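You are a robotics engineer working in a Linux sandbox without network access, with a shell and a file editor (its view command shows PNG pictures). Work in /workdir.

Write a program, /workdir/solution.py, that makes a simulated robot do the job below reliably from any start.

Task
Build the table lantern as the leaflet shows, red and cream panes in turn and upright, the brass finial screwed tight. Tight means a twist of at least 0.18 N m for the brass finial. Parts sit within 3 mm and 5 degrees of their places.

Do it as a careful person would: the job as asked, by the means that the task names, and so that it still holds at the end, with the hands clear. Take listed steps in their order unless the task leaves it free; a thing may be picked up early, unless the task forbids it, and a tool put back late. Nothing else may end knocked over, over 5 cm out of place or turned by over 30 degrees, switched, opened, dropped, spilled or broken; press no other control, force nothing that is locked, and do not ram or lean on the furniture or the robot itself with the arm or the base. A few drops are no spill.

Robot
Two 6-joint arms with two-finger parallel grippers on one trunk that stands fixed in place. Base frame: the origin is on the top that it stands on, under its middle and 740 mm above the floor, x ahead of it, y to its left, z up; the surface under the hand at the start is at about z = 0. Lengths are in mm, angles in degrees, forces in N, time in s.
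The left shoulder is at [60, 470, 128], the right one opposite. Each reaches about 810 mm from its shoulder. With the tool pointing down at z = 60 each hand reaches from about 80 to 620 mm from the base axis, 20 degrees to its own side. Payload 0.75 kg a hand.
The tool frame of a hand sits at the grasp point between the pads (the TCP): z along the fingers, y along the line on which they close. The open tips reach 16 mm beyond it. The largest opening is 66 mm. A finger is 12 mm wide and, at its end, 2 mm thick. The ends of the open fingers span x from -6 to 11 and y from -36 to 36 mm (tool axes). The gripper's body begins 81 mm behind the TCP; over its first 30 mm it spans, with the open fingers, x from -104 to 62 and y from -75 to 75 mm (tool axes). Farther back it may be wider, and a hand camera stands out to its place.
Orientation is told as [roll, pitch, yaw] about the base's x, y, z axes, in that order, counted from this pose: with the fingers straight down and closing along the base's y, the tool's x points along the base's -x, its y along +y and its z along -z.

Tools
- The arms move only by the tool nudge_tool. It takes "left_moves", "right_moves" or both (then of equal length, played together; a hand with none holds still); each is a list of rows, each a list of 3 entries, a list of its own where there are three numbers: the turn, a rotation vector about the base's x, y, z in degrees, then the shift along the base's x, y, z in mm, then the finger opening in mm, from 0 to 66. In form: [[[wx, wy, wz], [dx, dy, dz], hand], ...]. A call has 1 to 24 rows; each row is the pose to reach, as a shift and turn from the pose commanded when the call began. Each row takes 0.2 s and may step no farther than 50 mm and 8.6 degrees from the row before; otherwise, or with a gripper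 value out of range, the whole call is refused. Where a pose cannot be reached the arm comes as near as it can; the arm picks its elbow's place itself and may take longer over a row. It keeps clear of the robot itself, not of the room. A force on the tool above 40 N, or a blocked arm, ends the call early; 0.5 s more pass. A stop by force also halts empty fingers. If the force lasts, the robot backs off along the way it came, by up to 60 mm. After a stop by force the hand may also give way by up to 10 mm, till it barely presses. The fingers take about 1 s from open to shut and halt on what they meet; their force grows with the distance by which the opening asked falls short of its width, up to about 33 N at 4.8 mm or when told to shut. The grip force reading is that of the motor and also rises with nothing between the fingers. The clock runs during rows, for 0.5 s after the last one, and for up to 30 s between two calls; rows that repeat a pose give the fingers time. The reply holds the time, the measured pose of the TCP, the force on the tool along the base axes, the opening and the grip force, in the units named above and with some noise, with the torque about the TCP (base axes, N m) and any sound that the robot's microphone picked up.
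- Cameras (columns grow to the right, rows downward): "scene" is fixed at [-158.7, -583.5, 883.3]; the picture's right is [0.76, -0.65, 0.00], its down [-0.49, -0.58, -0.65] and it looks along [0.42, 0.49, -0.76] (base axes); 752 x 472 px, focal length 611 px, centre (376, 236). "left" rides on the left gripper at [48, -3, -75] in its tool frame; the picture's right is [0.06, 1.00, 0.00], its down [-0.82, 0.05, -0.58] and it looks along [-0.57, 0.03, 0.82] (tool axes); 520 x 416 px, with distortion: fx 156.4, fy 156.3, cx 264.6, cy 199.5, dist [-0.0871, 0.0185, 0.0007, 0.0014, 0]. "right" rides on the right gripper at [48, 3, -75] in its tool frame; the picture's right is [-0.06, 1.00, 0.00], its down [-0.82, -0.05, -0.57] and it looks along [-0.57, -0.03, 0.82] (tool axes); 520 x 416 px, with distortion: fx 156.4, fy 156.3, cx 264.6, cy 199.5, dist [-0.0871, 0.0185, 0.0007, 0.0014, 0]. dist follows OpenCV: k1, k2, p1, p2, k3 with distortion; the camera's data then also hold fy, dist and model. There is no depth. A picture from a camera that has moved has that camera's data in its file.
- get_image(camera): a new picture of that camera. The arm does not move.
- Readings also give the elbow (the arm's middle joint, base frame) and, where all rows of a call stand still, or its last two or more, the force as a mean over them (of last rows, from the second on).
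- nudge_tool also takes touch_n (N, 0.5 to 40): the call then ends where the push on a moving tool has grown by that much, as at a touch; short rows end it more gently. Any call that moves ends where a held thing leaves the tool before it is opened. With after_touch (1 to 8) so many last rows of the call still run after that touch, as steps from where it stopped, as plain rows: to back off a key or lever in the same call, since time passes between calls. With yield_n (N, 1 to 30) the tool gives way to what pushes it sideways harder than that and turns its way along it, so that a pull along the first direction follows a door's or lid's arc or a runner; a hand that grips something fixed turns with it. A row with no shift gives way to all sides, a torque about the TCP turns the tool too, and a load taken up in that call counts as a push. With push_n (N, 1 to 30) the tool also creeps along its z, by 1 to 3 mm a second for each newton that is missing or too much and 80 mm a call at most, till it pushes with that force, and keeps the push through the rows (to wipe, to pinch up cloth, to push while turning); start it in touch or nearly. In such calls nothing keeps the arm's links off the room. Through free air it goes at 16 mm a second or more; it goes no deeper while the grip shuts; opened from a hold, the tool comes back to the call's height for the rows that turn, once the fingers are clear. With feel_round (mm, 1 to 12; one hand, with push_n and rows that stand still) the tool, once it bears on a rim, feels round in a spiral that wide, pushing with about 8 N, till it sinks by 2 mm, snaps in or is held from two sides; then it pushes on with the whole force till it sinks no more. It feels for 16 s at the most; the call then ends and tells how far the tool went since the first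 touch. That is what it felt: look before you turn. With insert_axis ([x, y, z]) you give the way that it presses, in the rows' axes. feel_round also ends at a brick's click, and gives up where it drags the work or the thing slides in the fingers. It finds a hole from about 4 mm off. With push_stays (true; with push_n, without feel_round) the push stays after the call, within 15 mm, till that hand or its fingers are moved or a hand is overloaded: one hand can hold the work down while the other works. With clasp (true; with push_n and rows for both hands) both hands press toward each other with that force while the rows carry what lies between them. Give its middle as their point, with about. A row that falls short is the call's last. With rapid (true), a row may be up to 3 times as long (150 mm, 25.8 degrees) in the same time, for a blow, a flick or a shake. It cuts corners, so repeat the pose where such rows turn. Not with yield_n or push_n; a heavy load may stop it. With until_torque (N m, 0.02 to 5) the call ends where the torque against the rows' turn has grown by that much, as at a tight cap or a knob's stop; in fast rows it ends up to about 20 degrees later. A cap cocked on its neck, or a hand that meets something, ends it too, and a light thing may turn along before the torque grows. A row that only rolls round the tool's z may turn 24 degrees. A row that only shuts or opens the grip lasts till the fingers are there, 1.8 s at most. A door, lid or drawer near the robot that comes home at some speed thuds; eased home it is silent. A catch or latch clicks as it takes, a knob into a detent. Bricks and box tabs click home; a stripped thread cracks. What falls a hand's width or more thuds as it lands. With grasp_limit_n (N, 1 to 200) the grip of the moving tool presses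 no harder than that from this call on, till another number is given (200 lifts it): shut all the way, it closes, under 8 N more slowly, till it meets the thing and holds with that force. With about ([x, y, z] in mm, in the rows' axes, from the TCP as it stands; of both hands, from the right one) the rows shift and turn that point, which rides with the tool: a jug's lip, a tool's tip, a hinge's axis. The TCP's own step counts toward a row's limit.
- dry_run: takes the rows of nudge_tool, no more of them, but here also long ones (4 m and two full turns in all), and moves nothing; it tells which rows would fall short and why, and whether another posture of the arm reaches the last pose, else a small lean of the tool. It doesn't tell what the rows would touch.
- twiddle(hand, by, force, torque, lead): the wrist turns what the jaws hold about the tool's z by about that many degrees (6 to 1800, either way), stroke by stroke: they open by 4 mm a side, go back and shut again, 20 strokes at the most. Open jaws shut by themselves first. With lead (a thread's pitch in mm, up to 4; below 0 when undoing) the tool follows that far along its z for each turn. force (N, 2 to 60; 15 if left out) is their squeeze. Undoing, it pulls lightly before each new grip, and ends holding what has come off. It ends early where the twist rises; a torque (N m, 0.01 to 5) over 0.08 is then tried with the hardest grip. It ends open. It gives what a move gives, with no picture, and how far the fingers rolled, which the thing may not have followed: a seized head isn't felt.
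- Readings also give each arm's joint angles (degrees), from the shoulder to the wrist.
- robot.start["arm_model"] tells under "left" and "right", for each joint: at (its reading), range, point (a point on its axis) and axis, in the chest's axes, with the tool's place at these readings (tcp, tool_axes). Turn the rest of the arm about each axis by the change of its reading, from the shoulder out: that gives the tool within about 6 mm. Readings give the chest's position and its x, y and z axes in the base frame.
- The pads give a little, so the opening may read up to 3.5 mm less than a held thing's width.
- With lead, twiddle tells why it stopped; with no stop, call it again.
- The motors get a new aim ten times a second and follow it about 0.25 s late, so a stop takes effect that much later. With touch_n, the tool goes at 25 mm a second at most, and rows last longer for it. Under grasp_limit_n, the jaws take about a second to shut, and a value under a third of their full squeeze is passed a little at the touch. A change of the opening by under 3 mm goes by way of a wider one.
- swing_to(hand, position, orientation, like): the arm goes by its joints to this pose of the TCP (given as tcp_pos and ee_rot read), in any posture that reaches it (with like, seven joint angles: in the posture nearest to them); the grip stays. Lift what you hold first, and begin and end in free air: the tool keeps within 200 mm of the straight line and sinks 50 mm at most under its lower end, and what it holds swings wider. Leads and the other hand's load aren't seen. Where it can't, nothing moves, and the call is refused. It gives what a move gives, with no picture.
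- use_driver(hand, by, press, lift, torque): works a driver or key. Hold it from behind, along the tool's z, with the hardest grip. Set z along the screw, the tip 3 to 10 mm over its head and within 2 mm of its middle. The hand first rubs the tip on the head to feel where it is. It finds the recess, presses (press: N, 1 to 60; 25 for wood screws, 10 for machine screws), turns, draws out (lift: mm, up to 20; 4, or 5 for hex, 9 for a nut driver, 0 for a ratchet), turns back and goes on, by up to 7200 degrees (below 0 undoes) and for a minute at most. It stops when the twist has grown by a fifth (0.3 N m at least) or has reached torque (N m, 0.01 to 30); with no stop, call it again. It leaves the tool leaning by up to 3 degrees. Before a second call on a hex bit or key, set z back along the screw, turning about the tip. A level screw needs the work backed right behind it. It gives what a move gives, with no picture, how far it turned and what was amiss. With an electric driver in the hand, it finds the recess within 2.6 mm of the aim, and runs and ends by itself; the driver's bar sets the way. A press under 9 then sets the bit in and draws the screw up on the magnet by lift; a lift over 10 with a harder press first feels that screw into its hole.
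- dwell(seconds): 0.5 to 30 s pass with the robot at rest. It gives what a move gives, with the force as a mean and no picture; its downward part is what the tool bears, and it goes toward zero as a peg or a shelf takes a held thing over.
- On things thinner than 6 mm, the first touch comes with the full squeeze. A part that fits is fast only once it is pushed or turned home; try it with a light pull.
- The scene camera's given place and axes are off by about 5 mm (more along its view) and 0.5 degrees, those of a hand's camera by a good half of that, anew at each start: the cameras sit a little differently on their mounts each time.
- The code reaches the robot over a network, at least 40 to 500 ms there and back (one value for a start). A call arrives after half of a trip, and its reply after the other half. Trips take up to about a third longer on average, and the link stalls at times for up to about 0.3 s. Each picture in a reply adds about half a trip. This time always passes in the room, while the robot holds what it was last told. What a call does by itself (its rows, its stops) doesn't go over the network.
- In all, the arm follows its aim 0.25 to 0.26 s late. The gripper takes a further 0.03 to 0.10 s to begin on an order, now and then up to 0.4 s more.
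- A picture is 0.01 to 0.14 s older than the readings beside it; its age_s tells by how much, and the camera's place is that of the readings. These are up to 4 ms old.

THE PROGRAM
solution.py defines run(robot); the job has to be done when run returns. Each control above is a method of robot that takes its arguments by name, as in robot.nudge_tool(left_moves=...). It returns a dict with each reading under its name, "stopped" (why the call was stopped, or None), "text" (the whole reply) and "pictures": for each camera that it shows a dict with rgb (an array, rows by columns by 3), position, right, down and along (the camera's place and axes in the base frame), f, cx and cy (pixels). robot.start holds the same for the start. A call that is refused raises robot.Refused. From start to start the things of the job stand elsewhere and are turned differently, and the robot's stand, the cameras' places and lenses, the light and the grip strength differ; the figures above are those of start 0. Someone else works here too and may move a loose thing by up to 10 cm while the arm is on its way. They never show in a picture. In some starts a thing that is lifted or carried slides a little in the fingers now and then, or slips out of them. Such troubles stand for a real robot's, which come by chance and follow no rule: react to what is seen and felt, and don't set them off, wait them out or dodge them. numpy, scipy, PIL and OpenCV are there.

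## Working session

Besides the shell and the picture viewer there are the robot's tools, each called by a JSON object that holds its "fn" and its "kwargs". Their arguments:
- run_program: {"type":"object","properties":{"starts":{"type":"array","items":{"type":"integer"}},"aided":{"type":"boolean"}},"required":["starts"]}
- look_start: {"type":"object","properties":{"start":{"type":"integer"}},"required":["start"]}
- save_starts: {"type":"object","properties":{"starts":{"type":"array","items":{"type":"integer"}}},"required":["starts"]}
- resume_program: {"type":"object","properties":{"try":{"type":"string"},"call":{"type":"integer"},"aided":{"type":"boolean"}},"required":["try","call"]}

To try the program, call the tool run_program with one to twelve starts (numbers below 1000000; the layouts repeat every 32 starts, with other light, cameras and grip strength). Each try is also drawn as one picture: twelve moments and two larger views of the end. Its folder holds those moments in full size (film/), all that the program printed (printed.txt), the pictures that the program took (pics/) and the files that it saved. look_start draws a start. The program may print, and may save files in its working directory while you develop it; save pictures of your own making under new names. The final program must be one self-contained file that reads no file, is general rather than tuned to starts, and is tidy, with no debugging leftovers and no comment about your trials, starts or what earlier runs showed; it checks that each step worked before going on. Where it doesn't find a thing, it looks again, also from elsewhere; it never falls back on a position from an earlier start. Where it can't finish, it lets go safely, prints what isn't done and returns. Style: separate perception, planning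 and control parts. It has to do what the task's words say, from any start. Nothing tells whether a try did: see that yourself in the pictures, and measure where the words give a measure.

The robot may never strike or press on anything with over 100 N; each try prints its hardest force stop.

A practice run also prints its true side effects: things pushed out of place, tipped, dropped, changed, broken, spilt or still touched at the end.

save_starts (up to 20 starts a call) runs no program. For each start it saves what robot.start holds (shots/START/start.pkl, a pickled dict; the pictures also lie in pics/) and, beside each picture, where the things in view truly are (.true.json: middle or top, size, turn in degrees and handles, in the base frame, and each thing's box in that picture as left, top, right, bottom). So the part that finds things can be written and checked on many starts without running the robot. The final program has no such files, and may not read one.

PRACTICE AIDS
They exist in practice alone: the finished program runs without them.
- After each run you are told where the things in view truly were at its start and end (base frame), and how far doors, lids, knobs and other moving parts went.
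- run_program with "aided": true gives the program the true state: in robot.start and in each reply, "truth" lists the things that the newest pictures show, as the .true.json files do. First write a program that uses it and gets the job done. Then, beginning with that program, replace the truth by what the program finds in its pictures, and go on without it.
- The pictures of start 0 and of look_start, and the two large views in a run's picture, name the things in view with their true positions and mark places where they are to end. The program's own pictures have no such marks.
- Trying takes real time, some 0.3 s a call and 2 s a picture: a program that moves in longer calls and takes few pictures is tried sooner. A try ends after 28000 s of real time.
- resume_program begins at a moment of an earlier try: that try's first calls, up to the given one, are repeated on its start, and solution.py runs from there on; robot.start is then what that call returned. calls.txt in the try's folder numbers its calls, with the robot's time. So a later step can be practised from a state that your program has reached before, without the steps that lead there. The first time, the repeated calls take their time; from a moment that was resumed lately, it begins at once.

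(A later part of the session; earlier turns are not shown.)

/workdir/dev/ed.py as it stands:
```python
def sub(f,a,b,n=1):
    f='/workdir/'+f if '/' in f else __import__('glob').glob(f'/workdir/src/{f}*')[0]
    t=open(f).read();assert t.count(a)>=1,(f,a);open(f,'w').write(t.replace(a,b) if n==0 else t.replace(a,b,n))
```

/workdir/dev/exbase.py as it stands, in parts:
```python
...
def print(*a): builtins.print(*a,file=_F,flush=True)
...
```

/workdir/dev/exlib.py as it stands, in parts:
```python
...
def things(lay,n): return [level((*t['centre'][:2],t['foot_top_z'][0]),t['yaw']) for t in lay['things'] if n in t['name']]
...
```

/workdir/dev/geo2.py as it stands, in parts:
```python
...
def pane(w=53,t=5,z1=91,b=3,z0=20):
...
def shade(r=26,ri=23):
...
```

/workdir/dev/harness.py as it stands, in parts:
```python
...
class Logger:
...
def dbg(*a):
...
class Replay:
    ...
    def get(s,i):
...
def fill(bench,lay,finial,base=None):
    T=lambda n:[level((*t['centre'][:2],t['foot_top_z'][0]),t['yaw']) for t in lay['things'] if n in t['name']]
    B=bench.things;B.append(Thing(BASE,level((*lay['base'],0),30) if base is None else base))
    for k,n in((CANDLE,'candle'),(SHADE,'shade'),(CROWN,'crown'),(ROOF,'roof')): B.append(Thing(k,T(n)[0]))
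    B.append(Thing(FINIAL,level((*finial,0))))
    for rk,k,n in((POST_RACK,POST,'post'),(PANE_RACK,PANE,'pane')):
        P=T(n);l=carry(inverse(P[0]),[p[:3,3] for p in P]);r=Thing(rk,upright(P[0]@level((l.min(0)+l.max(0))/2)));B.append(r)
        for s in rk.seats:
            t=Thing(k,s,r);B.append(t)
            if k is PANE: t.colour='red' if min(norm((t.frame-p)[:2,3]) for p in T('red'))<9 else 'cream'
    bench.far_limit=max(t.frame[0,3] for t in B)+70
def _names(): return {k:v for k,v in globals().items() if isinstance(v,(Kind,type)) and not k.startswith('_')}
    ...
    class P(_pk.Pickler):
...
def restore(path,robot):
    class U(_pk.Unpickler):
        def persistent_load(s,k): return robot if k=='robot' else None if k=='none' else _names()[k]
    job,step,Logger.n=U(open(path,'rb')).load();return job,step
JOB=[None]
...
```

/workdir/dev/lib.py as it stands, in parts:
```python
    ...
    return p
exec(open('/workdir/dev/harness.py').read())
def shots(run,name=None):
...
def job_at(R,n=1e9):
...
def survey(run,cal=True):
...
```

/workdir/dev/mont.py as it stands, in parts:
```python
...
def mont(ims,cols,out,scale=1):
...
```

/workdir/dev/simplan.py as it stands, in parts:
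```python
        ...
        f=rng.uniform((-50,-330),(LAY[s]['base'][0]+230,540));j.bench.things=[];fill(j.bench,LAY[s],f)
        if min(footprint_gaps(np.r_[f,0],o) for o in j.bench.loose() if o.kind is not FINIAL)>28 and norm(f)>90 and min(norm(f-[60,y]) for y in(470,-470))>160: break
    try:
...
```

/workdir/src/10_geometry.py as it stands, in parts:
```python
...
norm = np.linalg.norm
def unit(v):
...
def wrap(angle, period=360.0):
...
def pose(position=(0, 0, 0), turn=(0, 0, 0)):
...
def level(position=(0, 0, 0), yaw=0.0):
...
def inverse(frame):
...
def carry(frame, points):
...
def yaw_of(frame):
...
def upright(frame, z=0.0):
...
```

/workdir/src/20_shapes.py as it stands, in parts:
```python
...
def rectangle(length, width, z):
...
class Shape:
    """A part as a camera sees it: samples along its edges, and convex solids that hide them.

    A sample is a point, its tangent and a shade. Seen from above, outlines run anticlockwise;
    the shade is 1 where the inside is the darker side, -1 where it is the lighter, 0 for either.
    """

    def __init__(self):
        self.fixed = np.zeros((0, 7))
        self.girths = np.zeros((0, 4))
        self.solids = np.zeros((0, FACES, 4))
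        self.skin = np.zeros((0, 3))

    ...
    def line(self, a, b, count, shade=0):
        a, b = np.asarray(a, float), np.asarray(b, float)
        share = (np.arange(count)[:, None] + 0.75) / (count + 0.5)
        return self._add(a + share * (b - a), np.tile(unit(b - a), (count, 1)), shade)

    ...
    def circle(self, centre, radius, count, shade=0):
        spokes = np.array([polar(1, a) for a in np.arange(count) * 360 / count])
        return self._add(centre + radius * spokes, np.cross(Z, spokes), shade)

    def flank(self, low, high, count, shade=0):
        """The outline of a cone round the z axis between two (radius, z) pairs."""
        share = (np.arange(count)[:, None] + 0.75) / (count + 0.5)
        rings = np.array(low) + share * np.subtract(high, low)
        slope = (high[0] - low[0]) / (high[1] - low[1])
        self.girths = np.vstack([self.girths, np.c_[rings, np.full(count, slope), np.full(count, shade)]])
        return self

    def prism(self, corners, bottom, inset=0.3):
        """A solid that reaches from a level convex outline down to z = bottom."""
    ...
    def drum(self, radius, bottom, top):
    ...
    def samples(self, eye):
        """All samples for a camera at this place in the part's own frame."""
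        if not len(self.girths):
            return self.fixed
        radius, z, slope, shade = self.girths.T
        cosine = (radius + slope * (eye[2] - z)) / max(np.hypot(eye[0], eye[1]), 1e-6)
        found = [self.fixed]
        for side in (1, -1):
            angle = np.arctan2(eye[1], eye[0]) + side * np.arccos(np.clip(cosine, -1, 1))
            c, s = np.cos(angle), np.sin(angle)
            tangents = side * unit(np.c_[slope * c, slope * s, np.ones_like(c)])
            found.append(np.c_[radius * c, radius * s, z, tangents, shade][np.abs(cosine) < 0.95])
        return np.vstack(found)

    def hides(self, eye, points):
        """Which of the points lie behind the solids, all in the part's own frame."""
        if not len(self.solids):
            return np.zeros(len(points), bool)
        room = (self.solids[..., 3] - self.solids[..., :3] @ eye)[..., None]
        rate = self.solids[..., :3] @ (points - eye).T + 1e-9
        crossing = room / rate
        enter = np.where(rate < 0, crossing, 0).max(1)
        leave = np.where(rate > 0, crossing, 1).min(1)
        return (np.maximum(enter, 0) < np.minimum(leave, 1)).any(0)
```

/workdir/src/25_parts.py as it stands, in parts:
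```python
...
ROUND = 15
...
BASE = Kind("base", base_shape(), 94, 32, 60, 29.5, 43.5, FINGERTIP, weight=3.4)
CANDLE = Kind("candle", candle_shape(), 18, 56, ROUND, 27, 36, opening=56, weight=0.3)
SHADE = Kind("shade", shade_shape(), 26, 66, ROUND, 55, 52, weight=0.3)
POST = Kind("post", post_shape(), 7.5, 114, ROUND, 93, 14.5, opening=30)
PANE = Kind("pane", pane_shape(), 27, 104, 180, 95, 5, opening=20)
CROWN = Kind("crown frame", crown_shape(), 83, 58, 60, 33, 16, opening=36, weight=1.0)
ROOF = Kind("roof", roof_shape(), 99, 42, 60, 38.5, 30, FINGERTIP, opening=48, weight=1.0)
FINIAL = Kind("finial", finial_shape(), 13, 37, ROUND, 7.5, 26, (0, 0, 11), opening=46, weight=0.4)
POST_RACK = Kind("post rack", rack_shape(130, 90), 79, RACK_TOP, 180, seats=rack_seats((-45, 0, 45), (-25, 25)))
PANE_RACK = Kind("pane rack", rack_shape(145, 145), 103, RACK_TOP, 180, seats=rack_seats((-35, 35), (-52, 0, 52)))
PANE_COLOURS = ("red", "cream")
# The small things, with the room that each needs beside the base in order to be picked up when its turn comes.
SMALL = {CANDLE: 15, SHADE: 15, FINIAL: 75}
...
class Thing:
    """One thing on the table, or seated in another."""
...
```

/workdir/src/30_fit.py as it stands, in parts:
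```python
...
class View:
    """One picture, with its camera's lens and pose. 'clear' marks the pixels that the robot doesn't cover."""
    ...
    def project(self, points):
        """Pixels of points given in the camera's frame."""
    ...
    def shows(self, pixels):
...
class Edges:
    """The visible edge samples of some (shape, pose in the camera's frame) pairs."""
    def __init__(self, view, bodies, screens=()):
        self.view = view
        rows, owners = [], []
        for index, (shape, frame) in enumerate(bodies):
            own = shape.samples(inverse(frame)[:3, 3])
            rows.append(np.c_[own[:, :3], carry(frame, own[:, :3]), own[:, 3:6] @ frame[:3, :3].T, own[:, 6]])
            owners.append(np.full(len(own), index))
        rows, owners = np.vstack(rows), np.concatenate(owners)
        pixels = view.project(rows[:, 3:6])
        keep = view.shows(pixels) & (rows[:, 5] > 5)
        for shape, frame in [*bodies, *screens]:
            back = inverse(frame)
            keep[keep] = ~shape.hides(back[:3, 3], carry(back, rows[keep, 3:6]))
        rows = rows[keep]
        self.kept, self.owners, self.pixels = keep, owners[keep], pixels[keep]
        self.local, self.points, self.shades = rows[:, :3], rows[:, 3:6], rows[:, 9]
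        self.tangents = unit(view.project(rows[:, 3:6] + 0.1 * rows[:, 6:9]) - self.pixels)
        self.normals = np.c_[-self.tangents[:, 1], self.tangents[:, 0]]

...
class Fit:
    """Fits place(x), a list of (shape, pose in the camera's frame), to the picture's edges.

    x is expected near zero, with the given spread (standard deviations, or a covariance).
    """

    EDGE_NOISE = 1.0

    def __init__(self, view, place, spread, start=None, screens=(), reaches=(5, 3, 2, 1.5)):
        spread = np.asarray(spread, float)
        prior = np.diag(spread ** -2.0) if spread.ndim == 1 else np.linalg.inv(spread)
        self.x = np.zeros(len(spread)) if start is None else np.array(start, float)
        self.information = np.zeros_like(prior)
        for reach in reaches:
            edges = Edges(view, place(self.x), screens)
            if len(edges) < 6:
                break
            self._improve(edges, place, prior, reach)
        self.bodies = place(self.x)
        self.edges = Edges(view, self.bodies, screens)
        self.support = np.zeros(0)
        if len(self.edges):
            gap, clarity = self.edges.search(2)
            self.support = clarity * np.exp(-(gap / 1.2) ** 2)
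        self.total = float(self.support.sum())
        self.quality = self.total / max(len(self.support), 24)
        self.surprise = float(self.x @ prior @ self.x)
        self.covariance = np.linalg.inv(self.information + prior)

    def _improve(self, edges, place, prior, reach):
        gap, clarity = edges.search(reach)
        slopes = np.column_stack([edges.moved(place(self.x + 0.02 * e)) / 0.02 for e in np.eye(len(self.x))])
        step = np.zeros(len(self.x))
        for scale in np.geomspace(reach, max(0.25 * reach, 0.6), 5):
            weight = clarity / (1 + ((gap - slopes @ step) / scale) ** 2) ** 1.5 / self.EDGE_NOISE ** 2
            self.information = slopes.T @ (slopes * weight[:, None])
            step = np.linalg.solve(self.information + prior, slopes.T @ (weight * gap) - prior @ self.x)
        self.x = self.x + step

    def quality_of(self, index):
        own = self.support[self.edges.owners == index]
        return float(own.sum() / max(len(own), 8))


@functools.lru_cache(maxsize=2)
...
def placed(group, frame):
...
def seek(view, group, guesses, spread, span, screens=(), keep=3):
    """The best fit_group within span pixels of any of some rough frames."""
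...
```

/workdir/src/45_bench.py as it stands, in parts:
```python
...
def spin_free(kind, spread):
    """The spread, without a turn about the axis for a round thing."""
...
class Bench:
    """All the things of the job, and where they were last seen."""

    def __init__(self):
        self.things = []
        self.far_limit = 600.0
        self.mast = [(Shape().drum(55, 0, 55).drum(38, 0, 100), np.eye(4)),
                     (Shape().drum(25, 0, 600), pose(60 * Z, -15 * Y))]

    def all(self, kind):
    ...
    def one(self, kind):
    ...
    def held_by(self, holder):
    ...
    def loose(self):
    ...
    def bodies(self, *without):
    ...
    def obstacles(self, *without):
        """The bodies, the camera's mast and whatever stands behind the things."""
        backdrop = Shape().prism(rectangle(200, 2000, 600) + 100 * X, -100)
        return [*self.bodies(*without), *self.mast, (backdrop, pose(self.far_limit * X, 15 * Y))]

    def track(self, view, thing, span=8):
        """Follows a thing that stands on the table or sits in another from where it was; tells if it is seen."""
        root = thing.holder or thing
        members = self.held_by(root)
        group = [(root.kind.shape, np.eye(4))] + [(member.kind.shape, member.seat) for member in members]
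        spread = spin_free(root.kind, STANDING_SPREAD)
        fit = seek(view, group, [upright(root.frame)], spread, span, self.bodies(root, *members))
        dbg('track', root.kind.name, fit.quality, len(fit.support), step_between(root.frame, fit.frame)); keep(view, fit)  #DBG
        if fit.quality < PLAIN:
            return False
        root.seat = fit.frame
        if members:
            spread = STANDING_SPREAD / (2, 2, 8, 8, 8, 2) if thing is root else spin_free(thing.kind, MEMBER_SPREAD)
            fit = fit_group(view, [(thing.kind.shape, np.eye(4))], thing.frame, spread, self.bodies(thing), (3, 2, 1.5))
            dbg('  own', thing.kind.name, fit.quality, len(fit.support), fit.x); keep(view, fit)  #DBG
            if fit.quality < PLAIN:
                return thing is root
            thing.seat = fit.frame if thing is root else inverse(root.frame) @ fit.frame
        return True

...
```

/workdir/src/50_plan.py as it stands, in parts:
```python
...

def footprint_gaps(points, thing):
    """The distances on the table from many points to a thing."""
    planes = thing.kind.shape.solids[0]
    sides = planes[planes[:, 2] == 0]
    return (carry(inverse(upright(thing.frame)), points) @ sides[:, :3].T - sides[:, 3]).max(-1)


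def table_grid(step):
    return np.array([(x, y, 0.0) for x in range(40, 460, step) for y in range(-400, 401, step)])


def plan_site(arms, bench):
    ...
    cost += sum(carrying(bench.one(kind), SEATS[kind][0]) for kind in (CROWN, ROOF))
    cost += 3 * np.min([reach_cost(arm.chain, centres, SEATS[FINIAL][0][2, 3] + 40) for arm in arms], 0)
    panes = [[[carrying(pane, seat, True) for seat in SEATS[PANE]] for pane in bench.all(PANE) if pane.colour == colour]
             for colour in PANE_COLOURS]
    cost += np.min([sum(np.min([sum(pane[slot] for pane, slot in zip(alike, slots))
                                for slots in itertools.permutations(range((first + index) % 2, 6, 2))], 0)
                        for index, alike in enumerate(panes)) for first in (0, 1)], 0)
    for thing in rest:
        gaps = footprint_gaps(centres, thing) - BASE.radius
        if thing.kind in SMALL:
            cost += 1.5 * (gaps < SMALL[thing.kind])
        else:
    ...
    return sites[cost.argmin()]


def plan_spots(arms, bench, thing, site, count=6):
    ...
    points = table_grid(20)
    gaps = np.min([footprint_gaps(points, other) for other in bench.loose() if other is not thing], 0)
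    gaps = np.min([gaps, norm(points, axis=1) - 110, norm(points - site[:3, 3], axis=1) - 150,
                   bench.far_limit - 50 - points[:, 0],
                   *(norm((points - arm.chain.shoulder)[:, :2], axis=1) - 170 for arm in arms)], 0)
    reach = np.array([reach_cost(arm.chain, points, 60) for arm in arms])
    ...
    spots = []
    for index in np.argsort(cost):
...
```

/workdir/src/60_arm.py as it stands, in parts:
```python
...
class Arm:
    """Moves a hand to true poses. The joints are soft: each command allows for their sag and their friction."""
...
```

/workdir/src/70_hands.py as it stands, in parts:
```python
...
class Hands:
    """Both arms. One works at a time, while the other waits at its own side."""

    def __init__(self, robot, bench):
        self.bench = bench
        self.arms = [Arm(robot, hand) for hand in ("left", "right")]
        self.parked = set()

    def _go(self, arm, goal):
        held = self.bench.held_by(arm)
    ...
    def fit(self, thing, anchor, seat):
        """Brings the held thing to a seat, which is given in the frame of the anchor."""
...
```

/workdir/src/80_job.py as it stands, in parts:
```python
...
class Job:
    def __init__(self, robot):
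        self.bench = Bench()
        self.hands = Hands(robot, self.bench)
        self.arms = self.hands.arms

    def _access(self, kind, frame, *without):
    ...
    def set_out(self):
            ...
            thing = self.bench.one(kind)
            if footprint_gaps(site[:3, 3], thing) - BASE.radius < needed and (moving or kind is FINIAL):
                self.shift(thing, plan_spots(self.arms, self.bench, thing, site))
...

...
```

View /workdir/v/a.png

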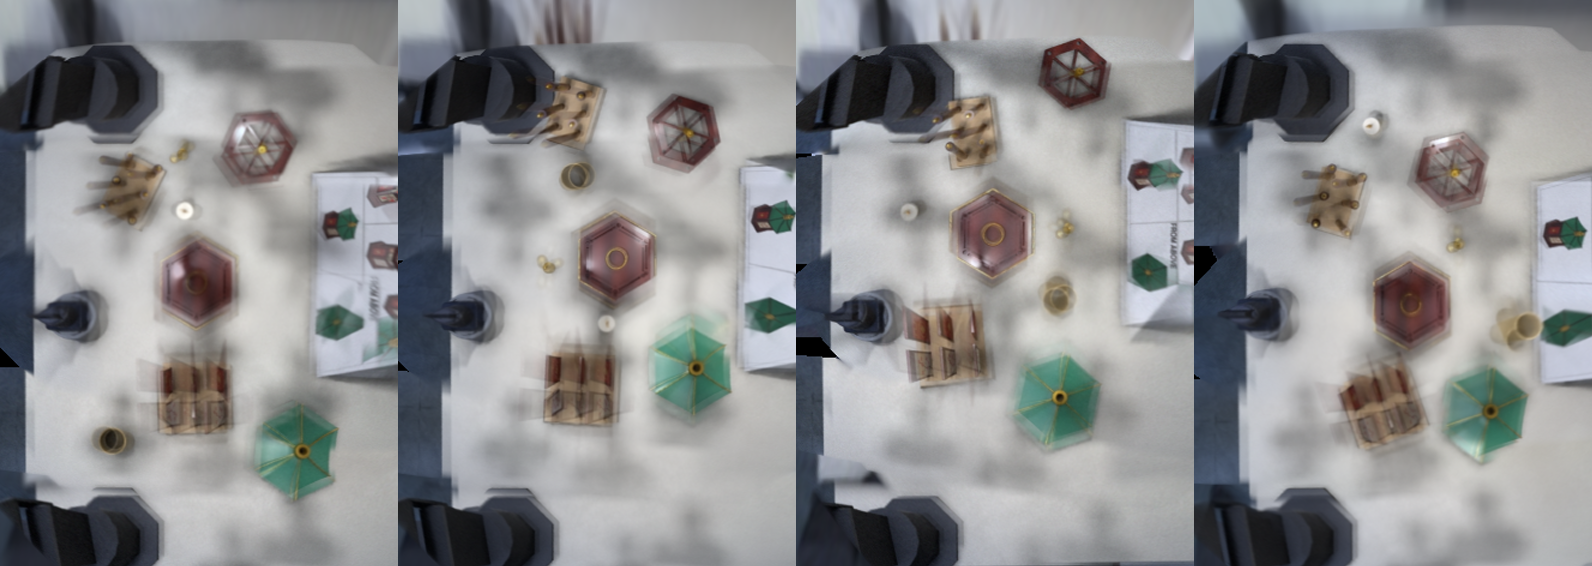

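```bash
cd /workdir; cat > src/48_find.py <<'E'
# ======================================================================================
# Perception: finding things anywhere on the table
# ======================================================================================

# At what height each kind shows best from above, and its tint: weights of lightness, redness and yellowness.
LOOKS = {BASE: (16, (0, 4, -3)), ROOF: (16, (0, -4, 0)), CROWN: (16, (0, 8, -4)), PANE_RACK: (16, (0, 2, 5)),
         POST_RACK: (16, (0, 2, 5)), SHADE: (66, (-0.3, 0, 3)), FINIAL: (16, (0, 0, 1.6)), CANDLE: (38, (2.5, 0, 5))}
SURVEY_SPREAD = np.array([0.5, 0.5, 5, 8, 8, 1.5])
ROUGH_SPREAD = np.array([4, 4, 5, 15, 15, 10])
FOUND = 0.38  # The least mean quality, over several views, that counts as finding a thing.


class TopView:
    """The table from above, put together from views; it is sharp for whatever is at a chosen height."""

    CELL = 3.0

    def __init__(self, views):
        self.views, self.layers = views, {}
        axes = np.arange(-170, 720, self.CELL), np.arange(-600, 690, self.CELL), [0]
        self.grid = np.stack(np.meshgrid(*axes), -1)[:, :, 0].astype(np.float32)

    def tints(self, height):
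        """Lightness, redness and yellowness against the table, with zeros where no view reaches."""
        if height not in self.layers:
            total, weights = 1e-4, 1e-4
            for view in self.views:
                rays = self.grid + height * Z - view.pose[:3, 3]
                pixels, distance = view.project(rays @ view.pose[:3, :3]), norm(rays, axis=2)
                margin = np.minimum(cv2.distanceTransform(view.clear.astype(np.uint8), cv2.DIST_L2, 3) / 25, 1)
                weight = (view.colours(pixels, margin) * rays[..., 2] ** 2 * view.focal[0] / distance ** 3) ** 2
                colours = view.colours(pixels)
                near = colours[weight > 0.1 * weight.max()][::7]
                table = np.median(near[near.sum(1) >= np.median(near.sum(1))], 0)
                total, weights = total + colours / table * weight[..., None], weights + weight[..., None]
            mixing = [[1 / 3, 1, 0], [1 / 3, -1, 1], [1 / 3, 0, -1]]
            self.layers[height] = (np.log(total / weights + 0.03) @ mixing).astype(np.float32)
        return self.layers[height]

    def _ring_mean(self, image, inner, outer):
        steps = np.arange(-(outer // self.CELL), outer // self.CELL + 1) * self.CELL
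        distance = np.hypot(*np.meshgrid(steps, steps))
        kernel = (distance >= inner) & (distance <= outer)
        return cv2.filter2D(image, -1, kernel / kernel.sum())

    def spots(self, kind, others, count):
        """The places, clear of other things, where a patch of the kind's size and tint stands out most."""
        height, tint = LOOKS[kind]
        image = np.clip(self.tints(height) @ tint, -2 if tint[0] > 0 else 0, 1)
        around, square = (self._ring_mean(image ** n, kind.radius + 3, kind.radius + 13) for n in (1, 2))
        score = self._ring_mean(image, 0, 0.85 * kind.radius) - around - np.sqrt(np.abs(square - around ** 2)) / 2
        for other in others:
            score[footprint_gaps(self.grid, other) < 0.5 * kind.radius] = -1
        for _ in range(count):
            best = np.unravel_index(score.argmax(), score.shape)
            if score[best] > 0.08:
                yield float(score[best]), self.grid[best].astype(float)
            score[norm(self.grid - self.grid[best], axis=2) < max(0.8 * kind.radius, 25)] = -1

    def leaflet(self):
        """The middle of the leaflet's foot: the nearest long straight edge across the far side of the table."""
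        steps = norm(cv2.Sobel(self.tints(3), -1, 1, 0, scale=0.25) * (1, 3, 3), axis=2)
        edge = cv2.blur(cv2.dilate(np.clip(steps / 0.1 - 0.5, 0, 1), np.ones((1, 3))), (1, int(420 / self.CELL)))
        edge *= (self.grid[..., 0] > 400) * (1 - self.grid[..., 0] / 1000)
        dbg('leaflet', edge.max())  #DBG
        return self.grid[np.unravel_index(edge.argmax(), edge.shape)].astype(float)


def best_views(views, group, frame, screens, count=3):
    """The views that show most of a group, and from nearest."""
    def worth(view):
        back = inverse(view.pose)
        ray = view.pose[:3, 3] - frame[:3, 3]
        return len(Edges(view, placed(group, back @ frame), placed(screens, back))) * ray[2] / norm(ray) ** 2

    return sorted(views, key=worth, reverse=True)[:count]


def examine(views, kind, group, point, screens, rough):
    """Tries a group, turned any way, near a point; gives its mean quality over the best views, and its frame."""
    views = best_views(views, group, level(point), screens)
    spread, span = (ROUGH_SPREAD, 25) if rough else (SURVEY_SPREAD, 4 + int(kind.radius / 10))
    guesses = [level(point, yaw) for yaw in np.arange(0, 1 if kind.period == ROUND else kind.period, 7.5)]
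    fits = [seek(view, group, guesses, spin_free(kind, spread), span, screens) for view in views]
    frame = upright(max(fits, key=lambda fit: fit.total).frame)
    agreeing = [fit.quality for fit in fits if norm((fit.frame - frame)[:2, 3]) < (60 if rough else 14)
                and abs(wrap(yaw_of(fit.frame) - yaw_of(frame), kind.period)) < 15]
    dbg('  examine', kind.name, point[:2], np.array([fit.quality for fit in fits]), len(agreeing), frame[:2, 3], yaw_of(frame))  #DBG
    return sum(sorted(agreeing)[-2:]) / 2, frame


def find(top, bench, thing, rough=False):
    """Where a thing, with all that sits in it, stands on the table; None if the views don't show it."""
    members = bench.held_by(thing)
    others = [other for other in bench.loose() if other is not thing]
    group, screens = bench.group(thing), [*bench.bodies(thing, *members), *bench.fixtures]
    found = []
    for score, point in top.spots(thing.kind, others, 6):
        if not found or score > 0.7 * found[0][1]:
            quality, frame = examine(top.views, thing.kind, group, point, screens, rough)
            dbg('  spot', score, quality)  #DBG
            if quality > FOUND:
                found.append((quality + score / 2, score, frame))
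    return max(found, key=lambda entry: entry[0])[2] if found else None


def pane_redness(views, bench, pane):
    """How red the faces of a pane look, over all the views that show them."""
    window = np.array([(x, 0, z) for x in range(-18, 19, 6) for z in range(26, 85, 6)])
    seen = []
    for view in views:
        eye = carry(inverse(pane.frame), view.pose[:3, 3]) - 60 * Z
        if abs(unit(eye)[1]) > 0.2 and norm(eye) < 520:
            points = carry(pane.frame, window + 2.6 * np.sign(eye[1]) * Y)
            pixels = view.project(carry(inverse(view.pose), points))
            shown = view.shows(pixels)
            for shape, frame in bench.bodies(pane):
                shown &= ~shape.hides(carry(inverse(frame), view.pose[:3, 3]), carry(inverse(frame), points))
            colours = view.colours(pixels[None])[0, shown] + 4
            seen += list(np.log(colours[:, 0] / colours[:, 1]))
    return float(np.median(seen)) if len(seen) > 10 else None
E
cd dev; python - <<'E'
from ed import sub
sub('45_','''        self.far_limit = 600.0
        self.mast = [(Shape().drum(55, 0, 55).drum(38, 0, 100), np.eye(4)),
                     (Shape().drum(25, 0, 600), pose(60 * Z, -15 * Y))]
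''','''        self.leaflet = None
        self.fixtures = [(Shape().drum(55, 0, 55).drum(38, 0, 100), np.eye(4)),
                         (Shape().drum(25, 0, 600), pose(60 * Z, -15 * Y))]
''')
sub('45_','''        """The bodies, the camera's mast and whatever stands behind the things."""
        backdrop = Shape().prism(rectangle(200, 2000, 600) + 100 * X, -100)
        return [*self.bodies(*without), *self.mast, (backdrop, pose(self.far_limit * X, 15 * Y))]
''','''        """The bodies, the robot's mast and the leaflet."""
        leaflet = [] if self.leaflet is None else [(LEAFLET, pose(self.leaflet, 15 * Y))]
        return [*self.bodies(*without), *self.fixtures, *leaflet]

    def group(self, thing):
        """A thing and all that sits in it, as (shape, seat) pairs."""
        return [(thing.kind.shape, np.eye(4))] + [(member.kind.shape, member.seat) for member in self.held_by(thing)]
''')
sub('45_','''        group = [(root.kind.shape, np.eye(4))] + [(member.kind.shape, member.seat) for member in members]
''','')
sub('45_','seek(view, group, [up','seek(view, self.group(root), [up')
sub('25_','PANE_COLOURS =','LEAFLET = Shape().prism(rectangle(200, 480, 330) + 95 * X, -100)\nPANE_COLOURS =')
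t=open('../src/50_plan.py').read();i=t.index('def footprint_gaps');j=t.index('def table_grid');fg=t[i:j]
open('../src/50_plan.py','w').write((t[:i]+t[j:]).replace('bench.far_limit - 50','bench.leaflet[0] - 40'))
open('../src/25_parts.py','a').write('\n\n'+fg.rstrip()+'\n')
sub('dev/harness.py','bench.far_limit=max(t.frame[0,3] for t in B)+70','bench.leaflet=np.array([max(t.frame[0,3] for t in B)+70,80,0])')
sub('dev/harness.py','job,step,Logger.n=U(open(path,\'rb\')).load();','job,step,Logger.n=U(open(path,\'rb\')).load();job.bench.__dict__={**Bench().__dict__,**job.bench.__dict__};')
# samples carry the length of edge that they stand for
sub('20_','np.tile(unit(b - a), (count, 1))','np.tile((b - a) / count, (count, 1))')
sub('20_','np.cross(Z, spokes), shade','np.cross(Z, spokes) * 2 * np.pi * radius / count, shade')
sub('20_','self.girths = np.zeros((0, 4))','self.girths = np.zeros((0, 5))')
sub('20_','''        slope = (high[0] - low[0]) / (high[1] - low[1])
        self.girths = np.vstack([self.girths, np.c_[rings, np.full(count, slope), np.full(count, shade)]])''','''        wider, taller = np.subtract(high, low)
        rest = np.tile([wider / taller, taller / count, shade], (count, 1))
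        self.girths = np.vstack([self.girths, np.c_[rings, rest]])''')
sub('20_','radius, z, slope, shade = self','radius, z, slope, rise, shade = self')
sub('20_','side * unit(np.c_[slope * c, slope * s, np.ones_like(c)])','side * rise[:, None] * np.c_[slope * c, slope * s, np.ones_like(c)]')
sub('20_','A sample is a point, its tangent and a shade. Seen from above, outlines run anticlockwise;','A sample is a point, its stretch of edge and a shade. Seen from above, outlines run anticlockwise;')
sub('30_','''        self.tangents = unit(view.project(rows[:, 3:6] + 0.1 * rows[:, 6:9]) - self.pixels)
''','''        stretches = (view.project(rows[:, 3:6] + 0.02 * rows[:, 6:9]) - self.pixels) / 0.02
        self.tangents, self.weights = unit(stretches), np.minimum(norm(stretches, axis=1) / 1.5, 1)
''')
sub('30_','''self.support = clarity * np.exp(-(gap / 1.2) ** 2)
        self.total = float(self.support.sum())
        self.quality = self.total / max(len(self.support), 24)
        self.surprise = float(self.x @ prior @ self.x)''','''self.support = clarity * np.exp(-(gap / 1.2) ** 2)
        self.total, self.extent = float(self.support @ self.edges.weights), float(self.edges.weights.sum())
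        self.quality = self.total / max(self.extent, 20)''')
sub('30_','weight = clarity / (1 + ((gap - slopes @ step) / scale) ** 2) ** 1.5 / self.EDGE_NOISE ** 2','weight = edges.weights * clarity / (1 + ((gap - slopes @ step) / scale) ** 2) ** 1.5')
sub('30_','    EDGE_NOISE = 1.0\n\n','')
sub('30_','''
    def quality_of(self, index):
        own = self.support[self.edges.owners == index]
        return float(own.sum() / max(len(own), 8))
''','')
E
cd ..; cat > dev/tfind.py <<'E'
from lib import *
import lib
V_='-v' in sys.argv
def d(*a):
    if V_: print(*[round(float(x),2) if isinstance(x,(float,np.floating)) else x for x in a])
    elif a[0]=='  spot': print(f'({a[1]:.2f} q{a[2]:.2f})'.replace('0.','.'),end='')
lib.dbg=d
for run in [a for a in sys.argv[1:] if a[0]!='-']:
    t0=time.time();job,V,sc=survey(run,False);b=Bench();print(run,end=' ');f=find(TopView(V),b,Thing(BASE,np.eye(4)),True);print(None if f is None else (f-job.bench.one(BASE).frame)[:2,3].round(),end=' ')
    job,V,sc=survey(run);top=TopView(V);b.things.append(job.bench.one(BASE));print('leaf',top.leaflet()[:2],end=' ')
    for k in list(LOOKS)[1:]:
        t=Thing(k,np.eye(4));b.things+=[t]+[Thing(POST if k is POST_RACK else PANE,s,t) for s in k.seats]
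        print('|',k.name[:2],end='');f=find(top,b,t);o=job.bench.one(k).frame
        if f is None: print('NONE',end='');t.seat=o
        else: t.seat=f;print(round(norm((f-o)[:2,3])),'' if k.period==ROUND else round(wrap(yaw_of(f)-yaw_of(o),k.period)),end='')
    print(np.array([pane_redness(V,b,p) for p in b.all(PANE)],float),f'{time.time()-t0:.0f}s')
E
python dev/tfind.py 015_start{7,9,12,18,20,27}
```

```text
015_start7 (.86 q.80)[5. 6.] leaf [550.  81.] | ro(.91 q.59)3 -1| cr(.69 q.73)4 0| pa(.75 q.73)2 -1| po(.71 q.76)1 -1| sh(.71 q.38)237 | fi(.79 q.79)397 | ca(.80 q.78)(.75 q.04)(.68 q.19)(.67 q.06)(.62 q.12)(.61 q.23)1 [0.14 0.16 0.18 0.82 0.88 0.95] 7s
015_start9 (.93 q.67)[-3. -3.] leaf [523.  90.] | ro(.90 q.62)4 0| cr(.61 q.52)(.47 q.14)3 0| pa(.74 q.73)(.53 q.18)2 0| po(.75 q.62)2 0| sh(.71 q.30)(.69 q.58)7 | fi(.84 q.62)408 | ca(.71 q.15)(.68 q.55)(.60 q.00)(.58 q.06)(.57 q.24)(.56 q.20)2 [0.13 0.2  0.21 0.72 0.85 0.78] 7s
015_start12 (.89 q.82)[ 0. -1.] leaf [592. 105.] | ro(.91 q.65)2 0| cr(.68 q.64)2 0| pa(.76 q.75)4 0| po(.81 q.66)2 0| sh(.75 q.32)(.51 q.59)(.40 q.31)1 | fi(.86 q.76)184 | ca(1.29 q.00)(.95 q.01)(.61 q.25)(.56 q.06)(.56 q.06)(.51 q.25)NONE[0.12 0.15 0.17 0.75 0.87 0.76] 7s
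015_start18 (.80 q.79)[-4. -0.] leaf [556. 201.] | ro(.92 q.64)8 0| cr(.65 q.60)2 -1| pa(.76 q.66)6 1| po(.75 q.63)4 0| sh(.72 q.27)(.60 q.55)(.54 q.34)6 | fi(.79 q.76)457 | ca(1.07 q.01)(1.03 q.06)(.67 q.27)(.65 q.09)(.63 q.06)(.61 q.17)NONE[0.12 0.18 0.19 0.78 0.74 1.  ] 7s
015_start20 (.81 q.77)[-16. -14.] leaf [589.  75.] | ro(.89 q.50)4 1| cr(.66 q.72)4 0| pa(.73 q.70)(.53 q.16)3 1| po(.75 q.70)5 0| sh(.74 q.38)(.55 q.50)5 | fi(.82 q.76)430 | ca(1.35 q.01)(.72 q.25)(.62 q.00)(.60 q.61)(.60 q.02)(.51 q.10)7 [0.13 0.18 0.15 0.68 0.87 0.9 ] 8s
015_start27 (.84 q.74)[-12.  -8.] leaf [598. 201.] | ro(.91 q.60)5 0| cr(.68 q.59)2 0| pa(.76 q.64)5 0| po(.74 q.64)2 0| sh(.61 q.26)(.57 q.56)6 | fi(.75 q.73)604 | ca(1.11 q.01)(.72 q.01)(.68 q.25)(.57 q.06)(.56 q.13)(.55 q.61)5 [0.13 0.17 0.13 0.72 0.89 0.84] 6s
```

```bash
cd /workdir/dev; python - <<'E'
from ed import sub
sub('48_','SHADE: (66, (-0.3, 0, 3)), FINIAL: (16, (0, 0, 1.6)),','FINIAL: (16, (0, 0, 1.6)), SHADE: (66, (-0.3, 0, 3)),')
sub('48_','with zeros where no view reaches','dark where no view reaches')
sub('48_','total, weights = 1e-4, 1e-4','total, weights = 0, 1e-4')
sub('48_','''        for other in others:
            score[''','''        score[self._ring_mean(self.tints(height)[..., 0], kind.radius + 3, kind.radius + 23) < -0.9] = -1
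        for other in others:
            score[''')
sub('48_','''top.spots(thing.kind, others, 6):
        if not found or score > 0.7 * found[0][1]:''','''top.spots(thing.kind, others, 16 if thing.kind in SMALL else 5):
        if not found or score > 0.6 * found[0][1]:''')
sub('48_','quality + score / 2, score','quality + score / 4, score')
E
cd ..; python dev/tfind.py 015_start{7,9,12,18,20,27} | sed 's/.*| fi/fi/'; python dev/tfind.py 015_start7 -v | grep -E "examine (sh|ca)"
```

```text
fi(.79 q.79)397 | sh(.71 q.38)(.47 q.61)3 | ca(.80 q.78)(.63 q.12)(.56 q.13)(.49 q.08)1 [0.14 0.16 0.18 0.82 0.88 0.95] 8s
fi(.84 q.62)408 | sh(.71 q.30)(.69 q.58)7 | ca(.68 q.55)(.57 q.24)(.52 q.12)(.50 q.18)(.50 q.11)(.46 q.13)(.41 q.09)2 [0.13 0.2  0.21 0.72 0.85 0.78] 8s
fi(.86 q.76)184 | sh(.75 q.32)(.51 q.59)(.44 q.31)(.33 q.13)1 | ca(.57 q.25)(.56 q.06)(.56 q.06)(.53 q.33)(.49 q.65)(.46 q.25)(.44 q.25)(.43 q.15)(.43 q.18)(.36 q.39)(.35 q.16)(.31 q.21)(.31 q.30)4 [0.12 0.15 0.17 0.75 0.87 0.76] 9s
fi(.79 q.76)457 | sh(.72 q.27)(.60 q.55)(.54 q.34)(.42 q.18)6 | ca(.67 q.09)(.60 q.17)(.57 q.05)(.57 q.66)(.47 q.27)(.46 q.12)(.43 q.08)(.38 q.12)(.36 q.24)(.36 q.21)(.36 q.08)5 [0.12 0.18 0.19 0.78 0.74 1.  ] 7s
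fi(.82 q.76)430 | sh(.74 q.38)(.55 q.50)5 | ca(.60 q.61)(.51 q.10)(.47 q.21)(.46 q.18)(.43 q.07)(.40 q.32)7 [0.13 0.18 0.15 0.68 0.87 0.9 ] 6s
fi(.75 q.73)604 | sh(.61 q.26)(.57 q.56)(.36 q.07)(.36 q.18)(.35 q.28)6 | ca(.57 q.06)(.56 q.13)(.55 q.61)(.46 q.12)(.42 q.27)(.41 q.25)(.40 q.41)(.39 q.25)(.37 q.06)(.36 q.09)(.35 q.22)5 [0.13 0.17 0.13 0.72 0.89 0.84] 8s
397 | sh  examine shade [580. 180.] [0.34 0.31 0.43] 2 [575.55 186.82] -0.0
  examine shade [424.   0.] [0.49 0.63 0.58] 3 [421.58   1.8 ] 0.0
3 | ca  examine candle [91. 48.] [0.78 0.78 0.59] 3 [89.33 49.22] -0.0
  examine candle [ -62. -369.] [0.24 0.22 0.2 ] 1 [ -61.73 -372.35] 0.0
  examine candle [718. -72.] [0.26 0.02 0.  ] 1 [745.2  -60.97] 0.0
  examine candle [-68.  39.] [0.12 0.15 0.  ] 1 [-50.84  47.55] 0.0
```

```bash
cd /workdir/dev; python - <<'E'
from ed import sub
t=open('../src/25_parts.py').read();open('../src/25_parts.py','w').write(t[:t.index('def footprint_gaps')].rstrip()+'\n')
sub('20_','''    def hides(self''','''    def gaps(self, frame, points):
        """The distances on the table from many points to the first solid, with the part at this frame."""
        sides = self.solids[0][self.solids[0][:, 2] == 0]
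        return (carry(inverse(upright(frame)), points) @ sides[:, :3].T - sides[:, 3]).max(-1)

    def hides(self''')
sub('45_','def __init__(self):','def __init__(self, shoulders):')
sub('45_','''pose(60 * Z, -15 * Y))]
''','''pose(60 * Z, -15 * Y)),
                         *((Shape().drum(105, 0, 20), level(shoulder * (1, 1, 0))) for shoulder in shoulders)]
''')
sub('45_',"the robot's mast and the leaflet","the robot's mast and pedestals, and the leaflet")
sub('45_','''    def group(self''','''    def gaps(self, points, thing):
        """The distances on the table from many points to the nearest obstacle other than a thing."""
        without = [other for other in self.things if other is thing or other.holder]
        return functools.reduce(np.minimum, (shape.gaps(frame, points) for shape, frame in self.obstacles(*without)))

    def group(self''')
sub('48_','def spots(self, kind, others, count):','def spots(self, kind, free, count):')
sub('48_','The places, clear of other things, where','The places among the free cells where')
sub('48_','''        score[self._ring_mean(self.tints(height)[..., 0], kind.radius + 3, kind.radius + 23) < -0.9] = -1
        for other in others:
            score[footprint_gaps(self.grid, other) < 0.5 * kind.radius] = -1
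''','''        on_table = self._ring_mean(self.tints(height)[..., 0], kind.radius + 3, kind.radius + 23) > -0.9
        score[~(free & on_table)] = -1
''')
sub('48_','''    others = [other for other in bench.loose() if other is not thing]
''','''    free = bench.gaps(top.grid, thing) > 0.5 * thing.kind.radius
''')
sub('48_','thing.kind, others,','thing.kind, free,')
sub('50_','footprint_gaps(centres, thing)','thing.kind.shape.gaps(thing.frame, centres)')
sub('50_','''    gaps = np.min([footprint_gaps(points, other) for other in bench.loose() if other is not thing], 0)
    gaps = np.min([gaps, norm(points, axis=1) - 110, norm(points - site[:3, 3], axis=1) - 150,
                   bench.leaflet[0] - 40 - points[:, 0],
''','''    gaps = np.min([bench.gaps(points, thing), norm(points, axis=1) - 110, norm(points - site[:3, 3], axis=1) - 150,
''')
sub('80_','footprint_gaps(site[:3, 3], thing)','kind.shape.gaps(thing.frame, site[:3, 3])')
sub('80_','''        self.bench = Bench()
        self.hands = Hands(robot, self.bench)
        self.arms = self.hands.arms
''','''        self.arms = [Arm(robot, hand) for hand in ("left", "right")]
        self.bench = Bench([arm.chain.shoulder for arm in self.arms])
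        self.hands = Hands(self.arms, self.bench)
''')
sub('70_','''    def __init__(self, robot, bench):
        self.bench = bench
        self.arms = [Arm(robot, hand) for hand in ("left", "right")]
        self.parked = set()''','''    def __init__(self, arms, bench):
        self.arms, self.bench, self.parked = arms, bench, set()''')
sub('dev/harness.py','Bench().__dict__','Bench([a.chain.shoulder for a in job.arms]).__dict__')
sub('dev/tfind.py','b=Bench();','b=Bench([a.chain.shoulder for a in job.arms]);')
sub('dev/tfind.py',"print('leaf',top.leaflet()[:2]","b.leaflet=top.leaflet();print('leaf',b.leaflet[:2]")
sub('dev/simplan.py','footprint_gaps(np.r_[f,0],o)','o.kind.shape.gaps(o.frame,np.r_[f,0])')
E
cd ..; python dev/tfind.py 015_start{7,9,12,18,20,27} | sed 's/.*| fi/fi/'
```

```text
fi(.79 q.79)397 | sh(.47 q.61)3 | ca(.80 q.78)(.63 q.12)(.49 q.08)1 [0.14 0.16 0.18 0.82 0.88 0.95] 7s
fi(.84 q.62)408 | sh(.69 q.58)7 | ca(.68 q.55)(.52 q.12)(.50 q.21)(.50 q.11)(.46 q.13)2 [0.13 0.2  0.21 0.72 0.85 0.78] 7s
fi(.86 q.76)184 | sh(.51 q.59)1 | ca(.57 q.24)(.56 q.06)(.56 q.06)(.49 q.65)(.44 q.25)(.43 q.15)(.41 q.23)(.36 q.39)4 [0.12 0.15 0.17 0.75 0.87 0.76] 8s
fi(.79 q.76)457 | sh(.60 q.55)6 | ca(.67 q.09)(.60 q.17)(.57 q.05)(.57 q.66)(.43 q.08)(.38 q.11)(.36 q.08)5 [0.12 0.18 0.19 0.78 0.74 1.  ] 8s
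fi(.82 q.76)430 | sh(.55 q.50)5 | ca(.60 q.61)(.51 q.10)(.47 q.21)(.43 q.07)(.40 q.30)7 [0.13 0.18 0.15 0.68 0.87 0.9 ] 7s
fi(.75 q.73)604 | sh(.57 q.56)(.36 q.07)6 | ca(.57 q.06)(.56 q.11)(.55 q.61)(.46 q.12)(.42 q.27)(.40 q.41)5 [0.13 0.17 0.13 0.72 0.89 0.84] 7s
```

```bash
cd /workdir; cat >> dev/lib.py <<'E'
KN={k.name:k for k in list(globals().values()) if isinstance(k,Kind)}
class Holder: pass
def noted(run):
    """(n, view, bench, held thing) for each look"""
    R=Replay(run);job=job_at(R,0)
    with open(R.d+'/views.pkl','rb') as f:
        while True:
            try: n,P,clear,T=pickle.load(f)
            except EOFError: return
            def view(n=n,P=P,clear=clear):
                v=View(next(iter(R.get(n)['pictures'].values())));v.pose=P;v.clear=np.unpackbits(clear).reshape(v.clear.shape)>0;return v
            b=Bench([a.chain.shoulder for a in job.arms]);held=None
            for k,F,h in T:
                t=Thing(KN[k],F);b.things.append(t)
                if h: held=t;t.holder=Holder();t.holder.frame=P@inverse(job.arms[h=='right'].calibration.mount);t.seat=inverse(t.holder.frame)@F
            yield n,view,b,held
E
cat > dev/t2.py <<'E'
from lib import *
ims=[]
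for run in('015_start12','015_start20'):
    first=None
    for n,view,b,t in noted(run):
        if t is None or t.kind is not PANE: first=None;continue
        if first is None: first=t.seat;c=0
        c+=1
        if c>2: continue
        v=view();t.seat=first;P=v.project(carry(inverse(v.pose)@t.frame,[(0,0,104)]))[0].astype(int)
        im=(255*(v.rgb/255)**.7).astype('u1')[P[1]-85:P[1]+60,P[0]-22:P[0]+18,::-1];im=cv2.resize(im,None,fx=3.6,fy=3.6,interpolation=cv2.INTER_CUBIC)
        for q in v.project(carry(inverse(v.pose)@t.frame,[(x,y,z) for x in(-26.25,26.25) for y in(-2.5,2.5) for z in(0,104)])): cv2.circle(im,tuple(((q-P+(22,85)+.5)*3.6).astype(int)),1,(0,255,0),-1)
        ims.append(im)
mont(ims,12,'v/a.png')
E
python dev/t2.py
```

```text
(no output)
```

View /workdir/v/a.png

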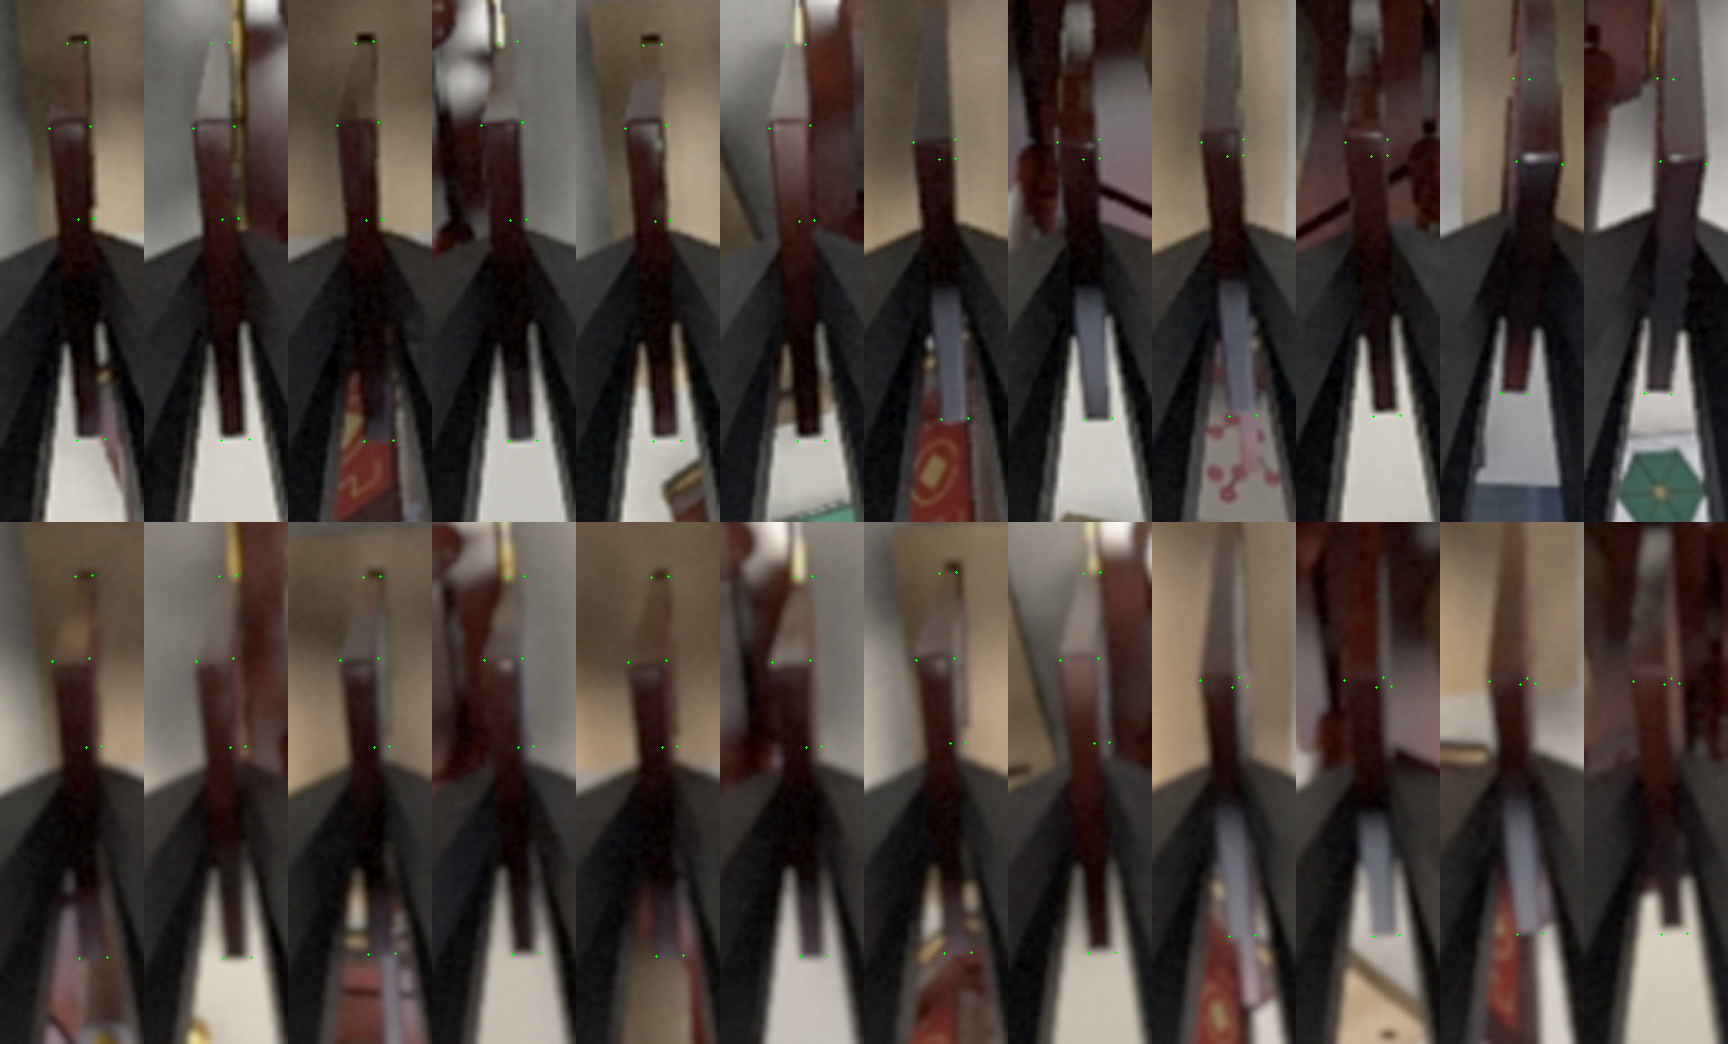

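```bash
cd /workdir; cat > dev/moved.py <<'E'
"""things that changed place while not in the fingers"""
from lib import *
for run in sys.argv[1:]:
    R=Replay(run);P={}
    for n,(name,k,r) in enumerate(R.L):
        if 'left_width' in r: last=r
        for t in r.get('truth') or []:
            if t['name'].split()[-1] in('post','pane'): continue
            c=np.array(t['centre']);d=min(norm(c-last[h+'_tcp_pos']) for h in('left','right'))
            if t['name'] in P and norm(c-P[t['name']][1])>6 and min(d,P[t['name']][2])>70: print(run,t['name'],P[t['name']][:2],n,c,round(d))
            P[t['name']]=(n,c,d)
E
python dev/moved.py 015_start{9,18,12,20}; grep -E "ADD|SHIFT|went" runs/015_start9/out.txt | tail -5
```

```text
015_start9 amber shade (92, array([  83., -259.,   33.])) 93 [  91. -169.   33.] 110
015_start18 amber shade (85, array([389.,  44.,  33.])) 86 [404. 126.  33.] 109
#69 t163 went left [234.71 217.5   87.  ] [ 0.13  0.05  0.03  0.27 -1.26 -0.72]
#76 t177 went left [212.96   6.25  85.07] [-0.05 -0.    0.11  1.05 -0.83 -0.56]
#89 t196 ADD shade [  83. -259.] [212.14  10.49] right 0.81 0.0
#91 t204 went left [300.  446.6 240. ] [ 0.07 -0.05 -0.04 -1.64 -0.08  0.35]
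#93 t212 went right [  82.44 -255.04   97.  ] [ 0.21 -0.04  0.27  0.13 -0.1   0.93]
```

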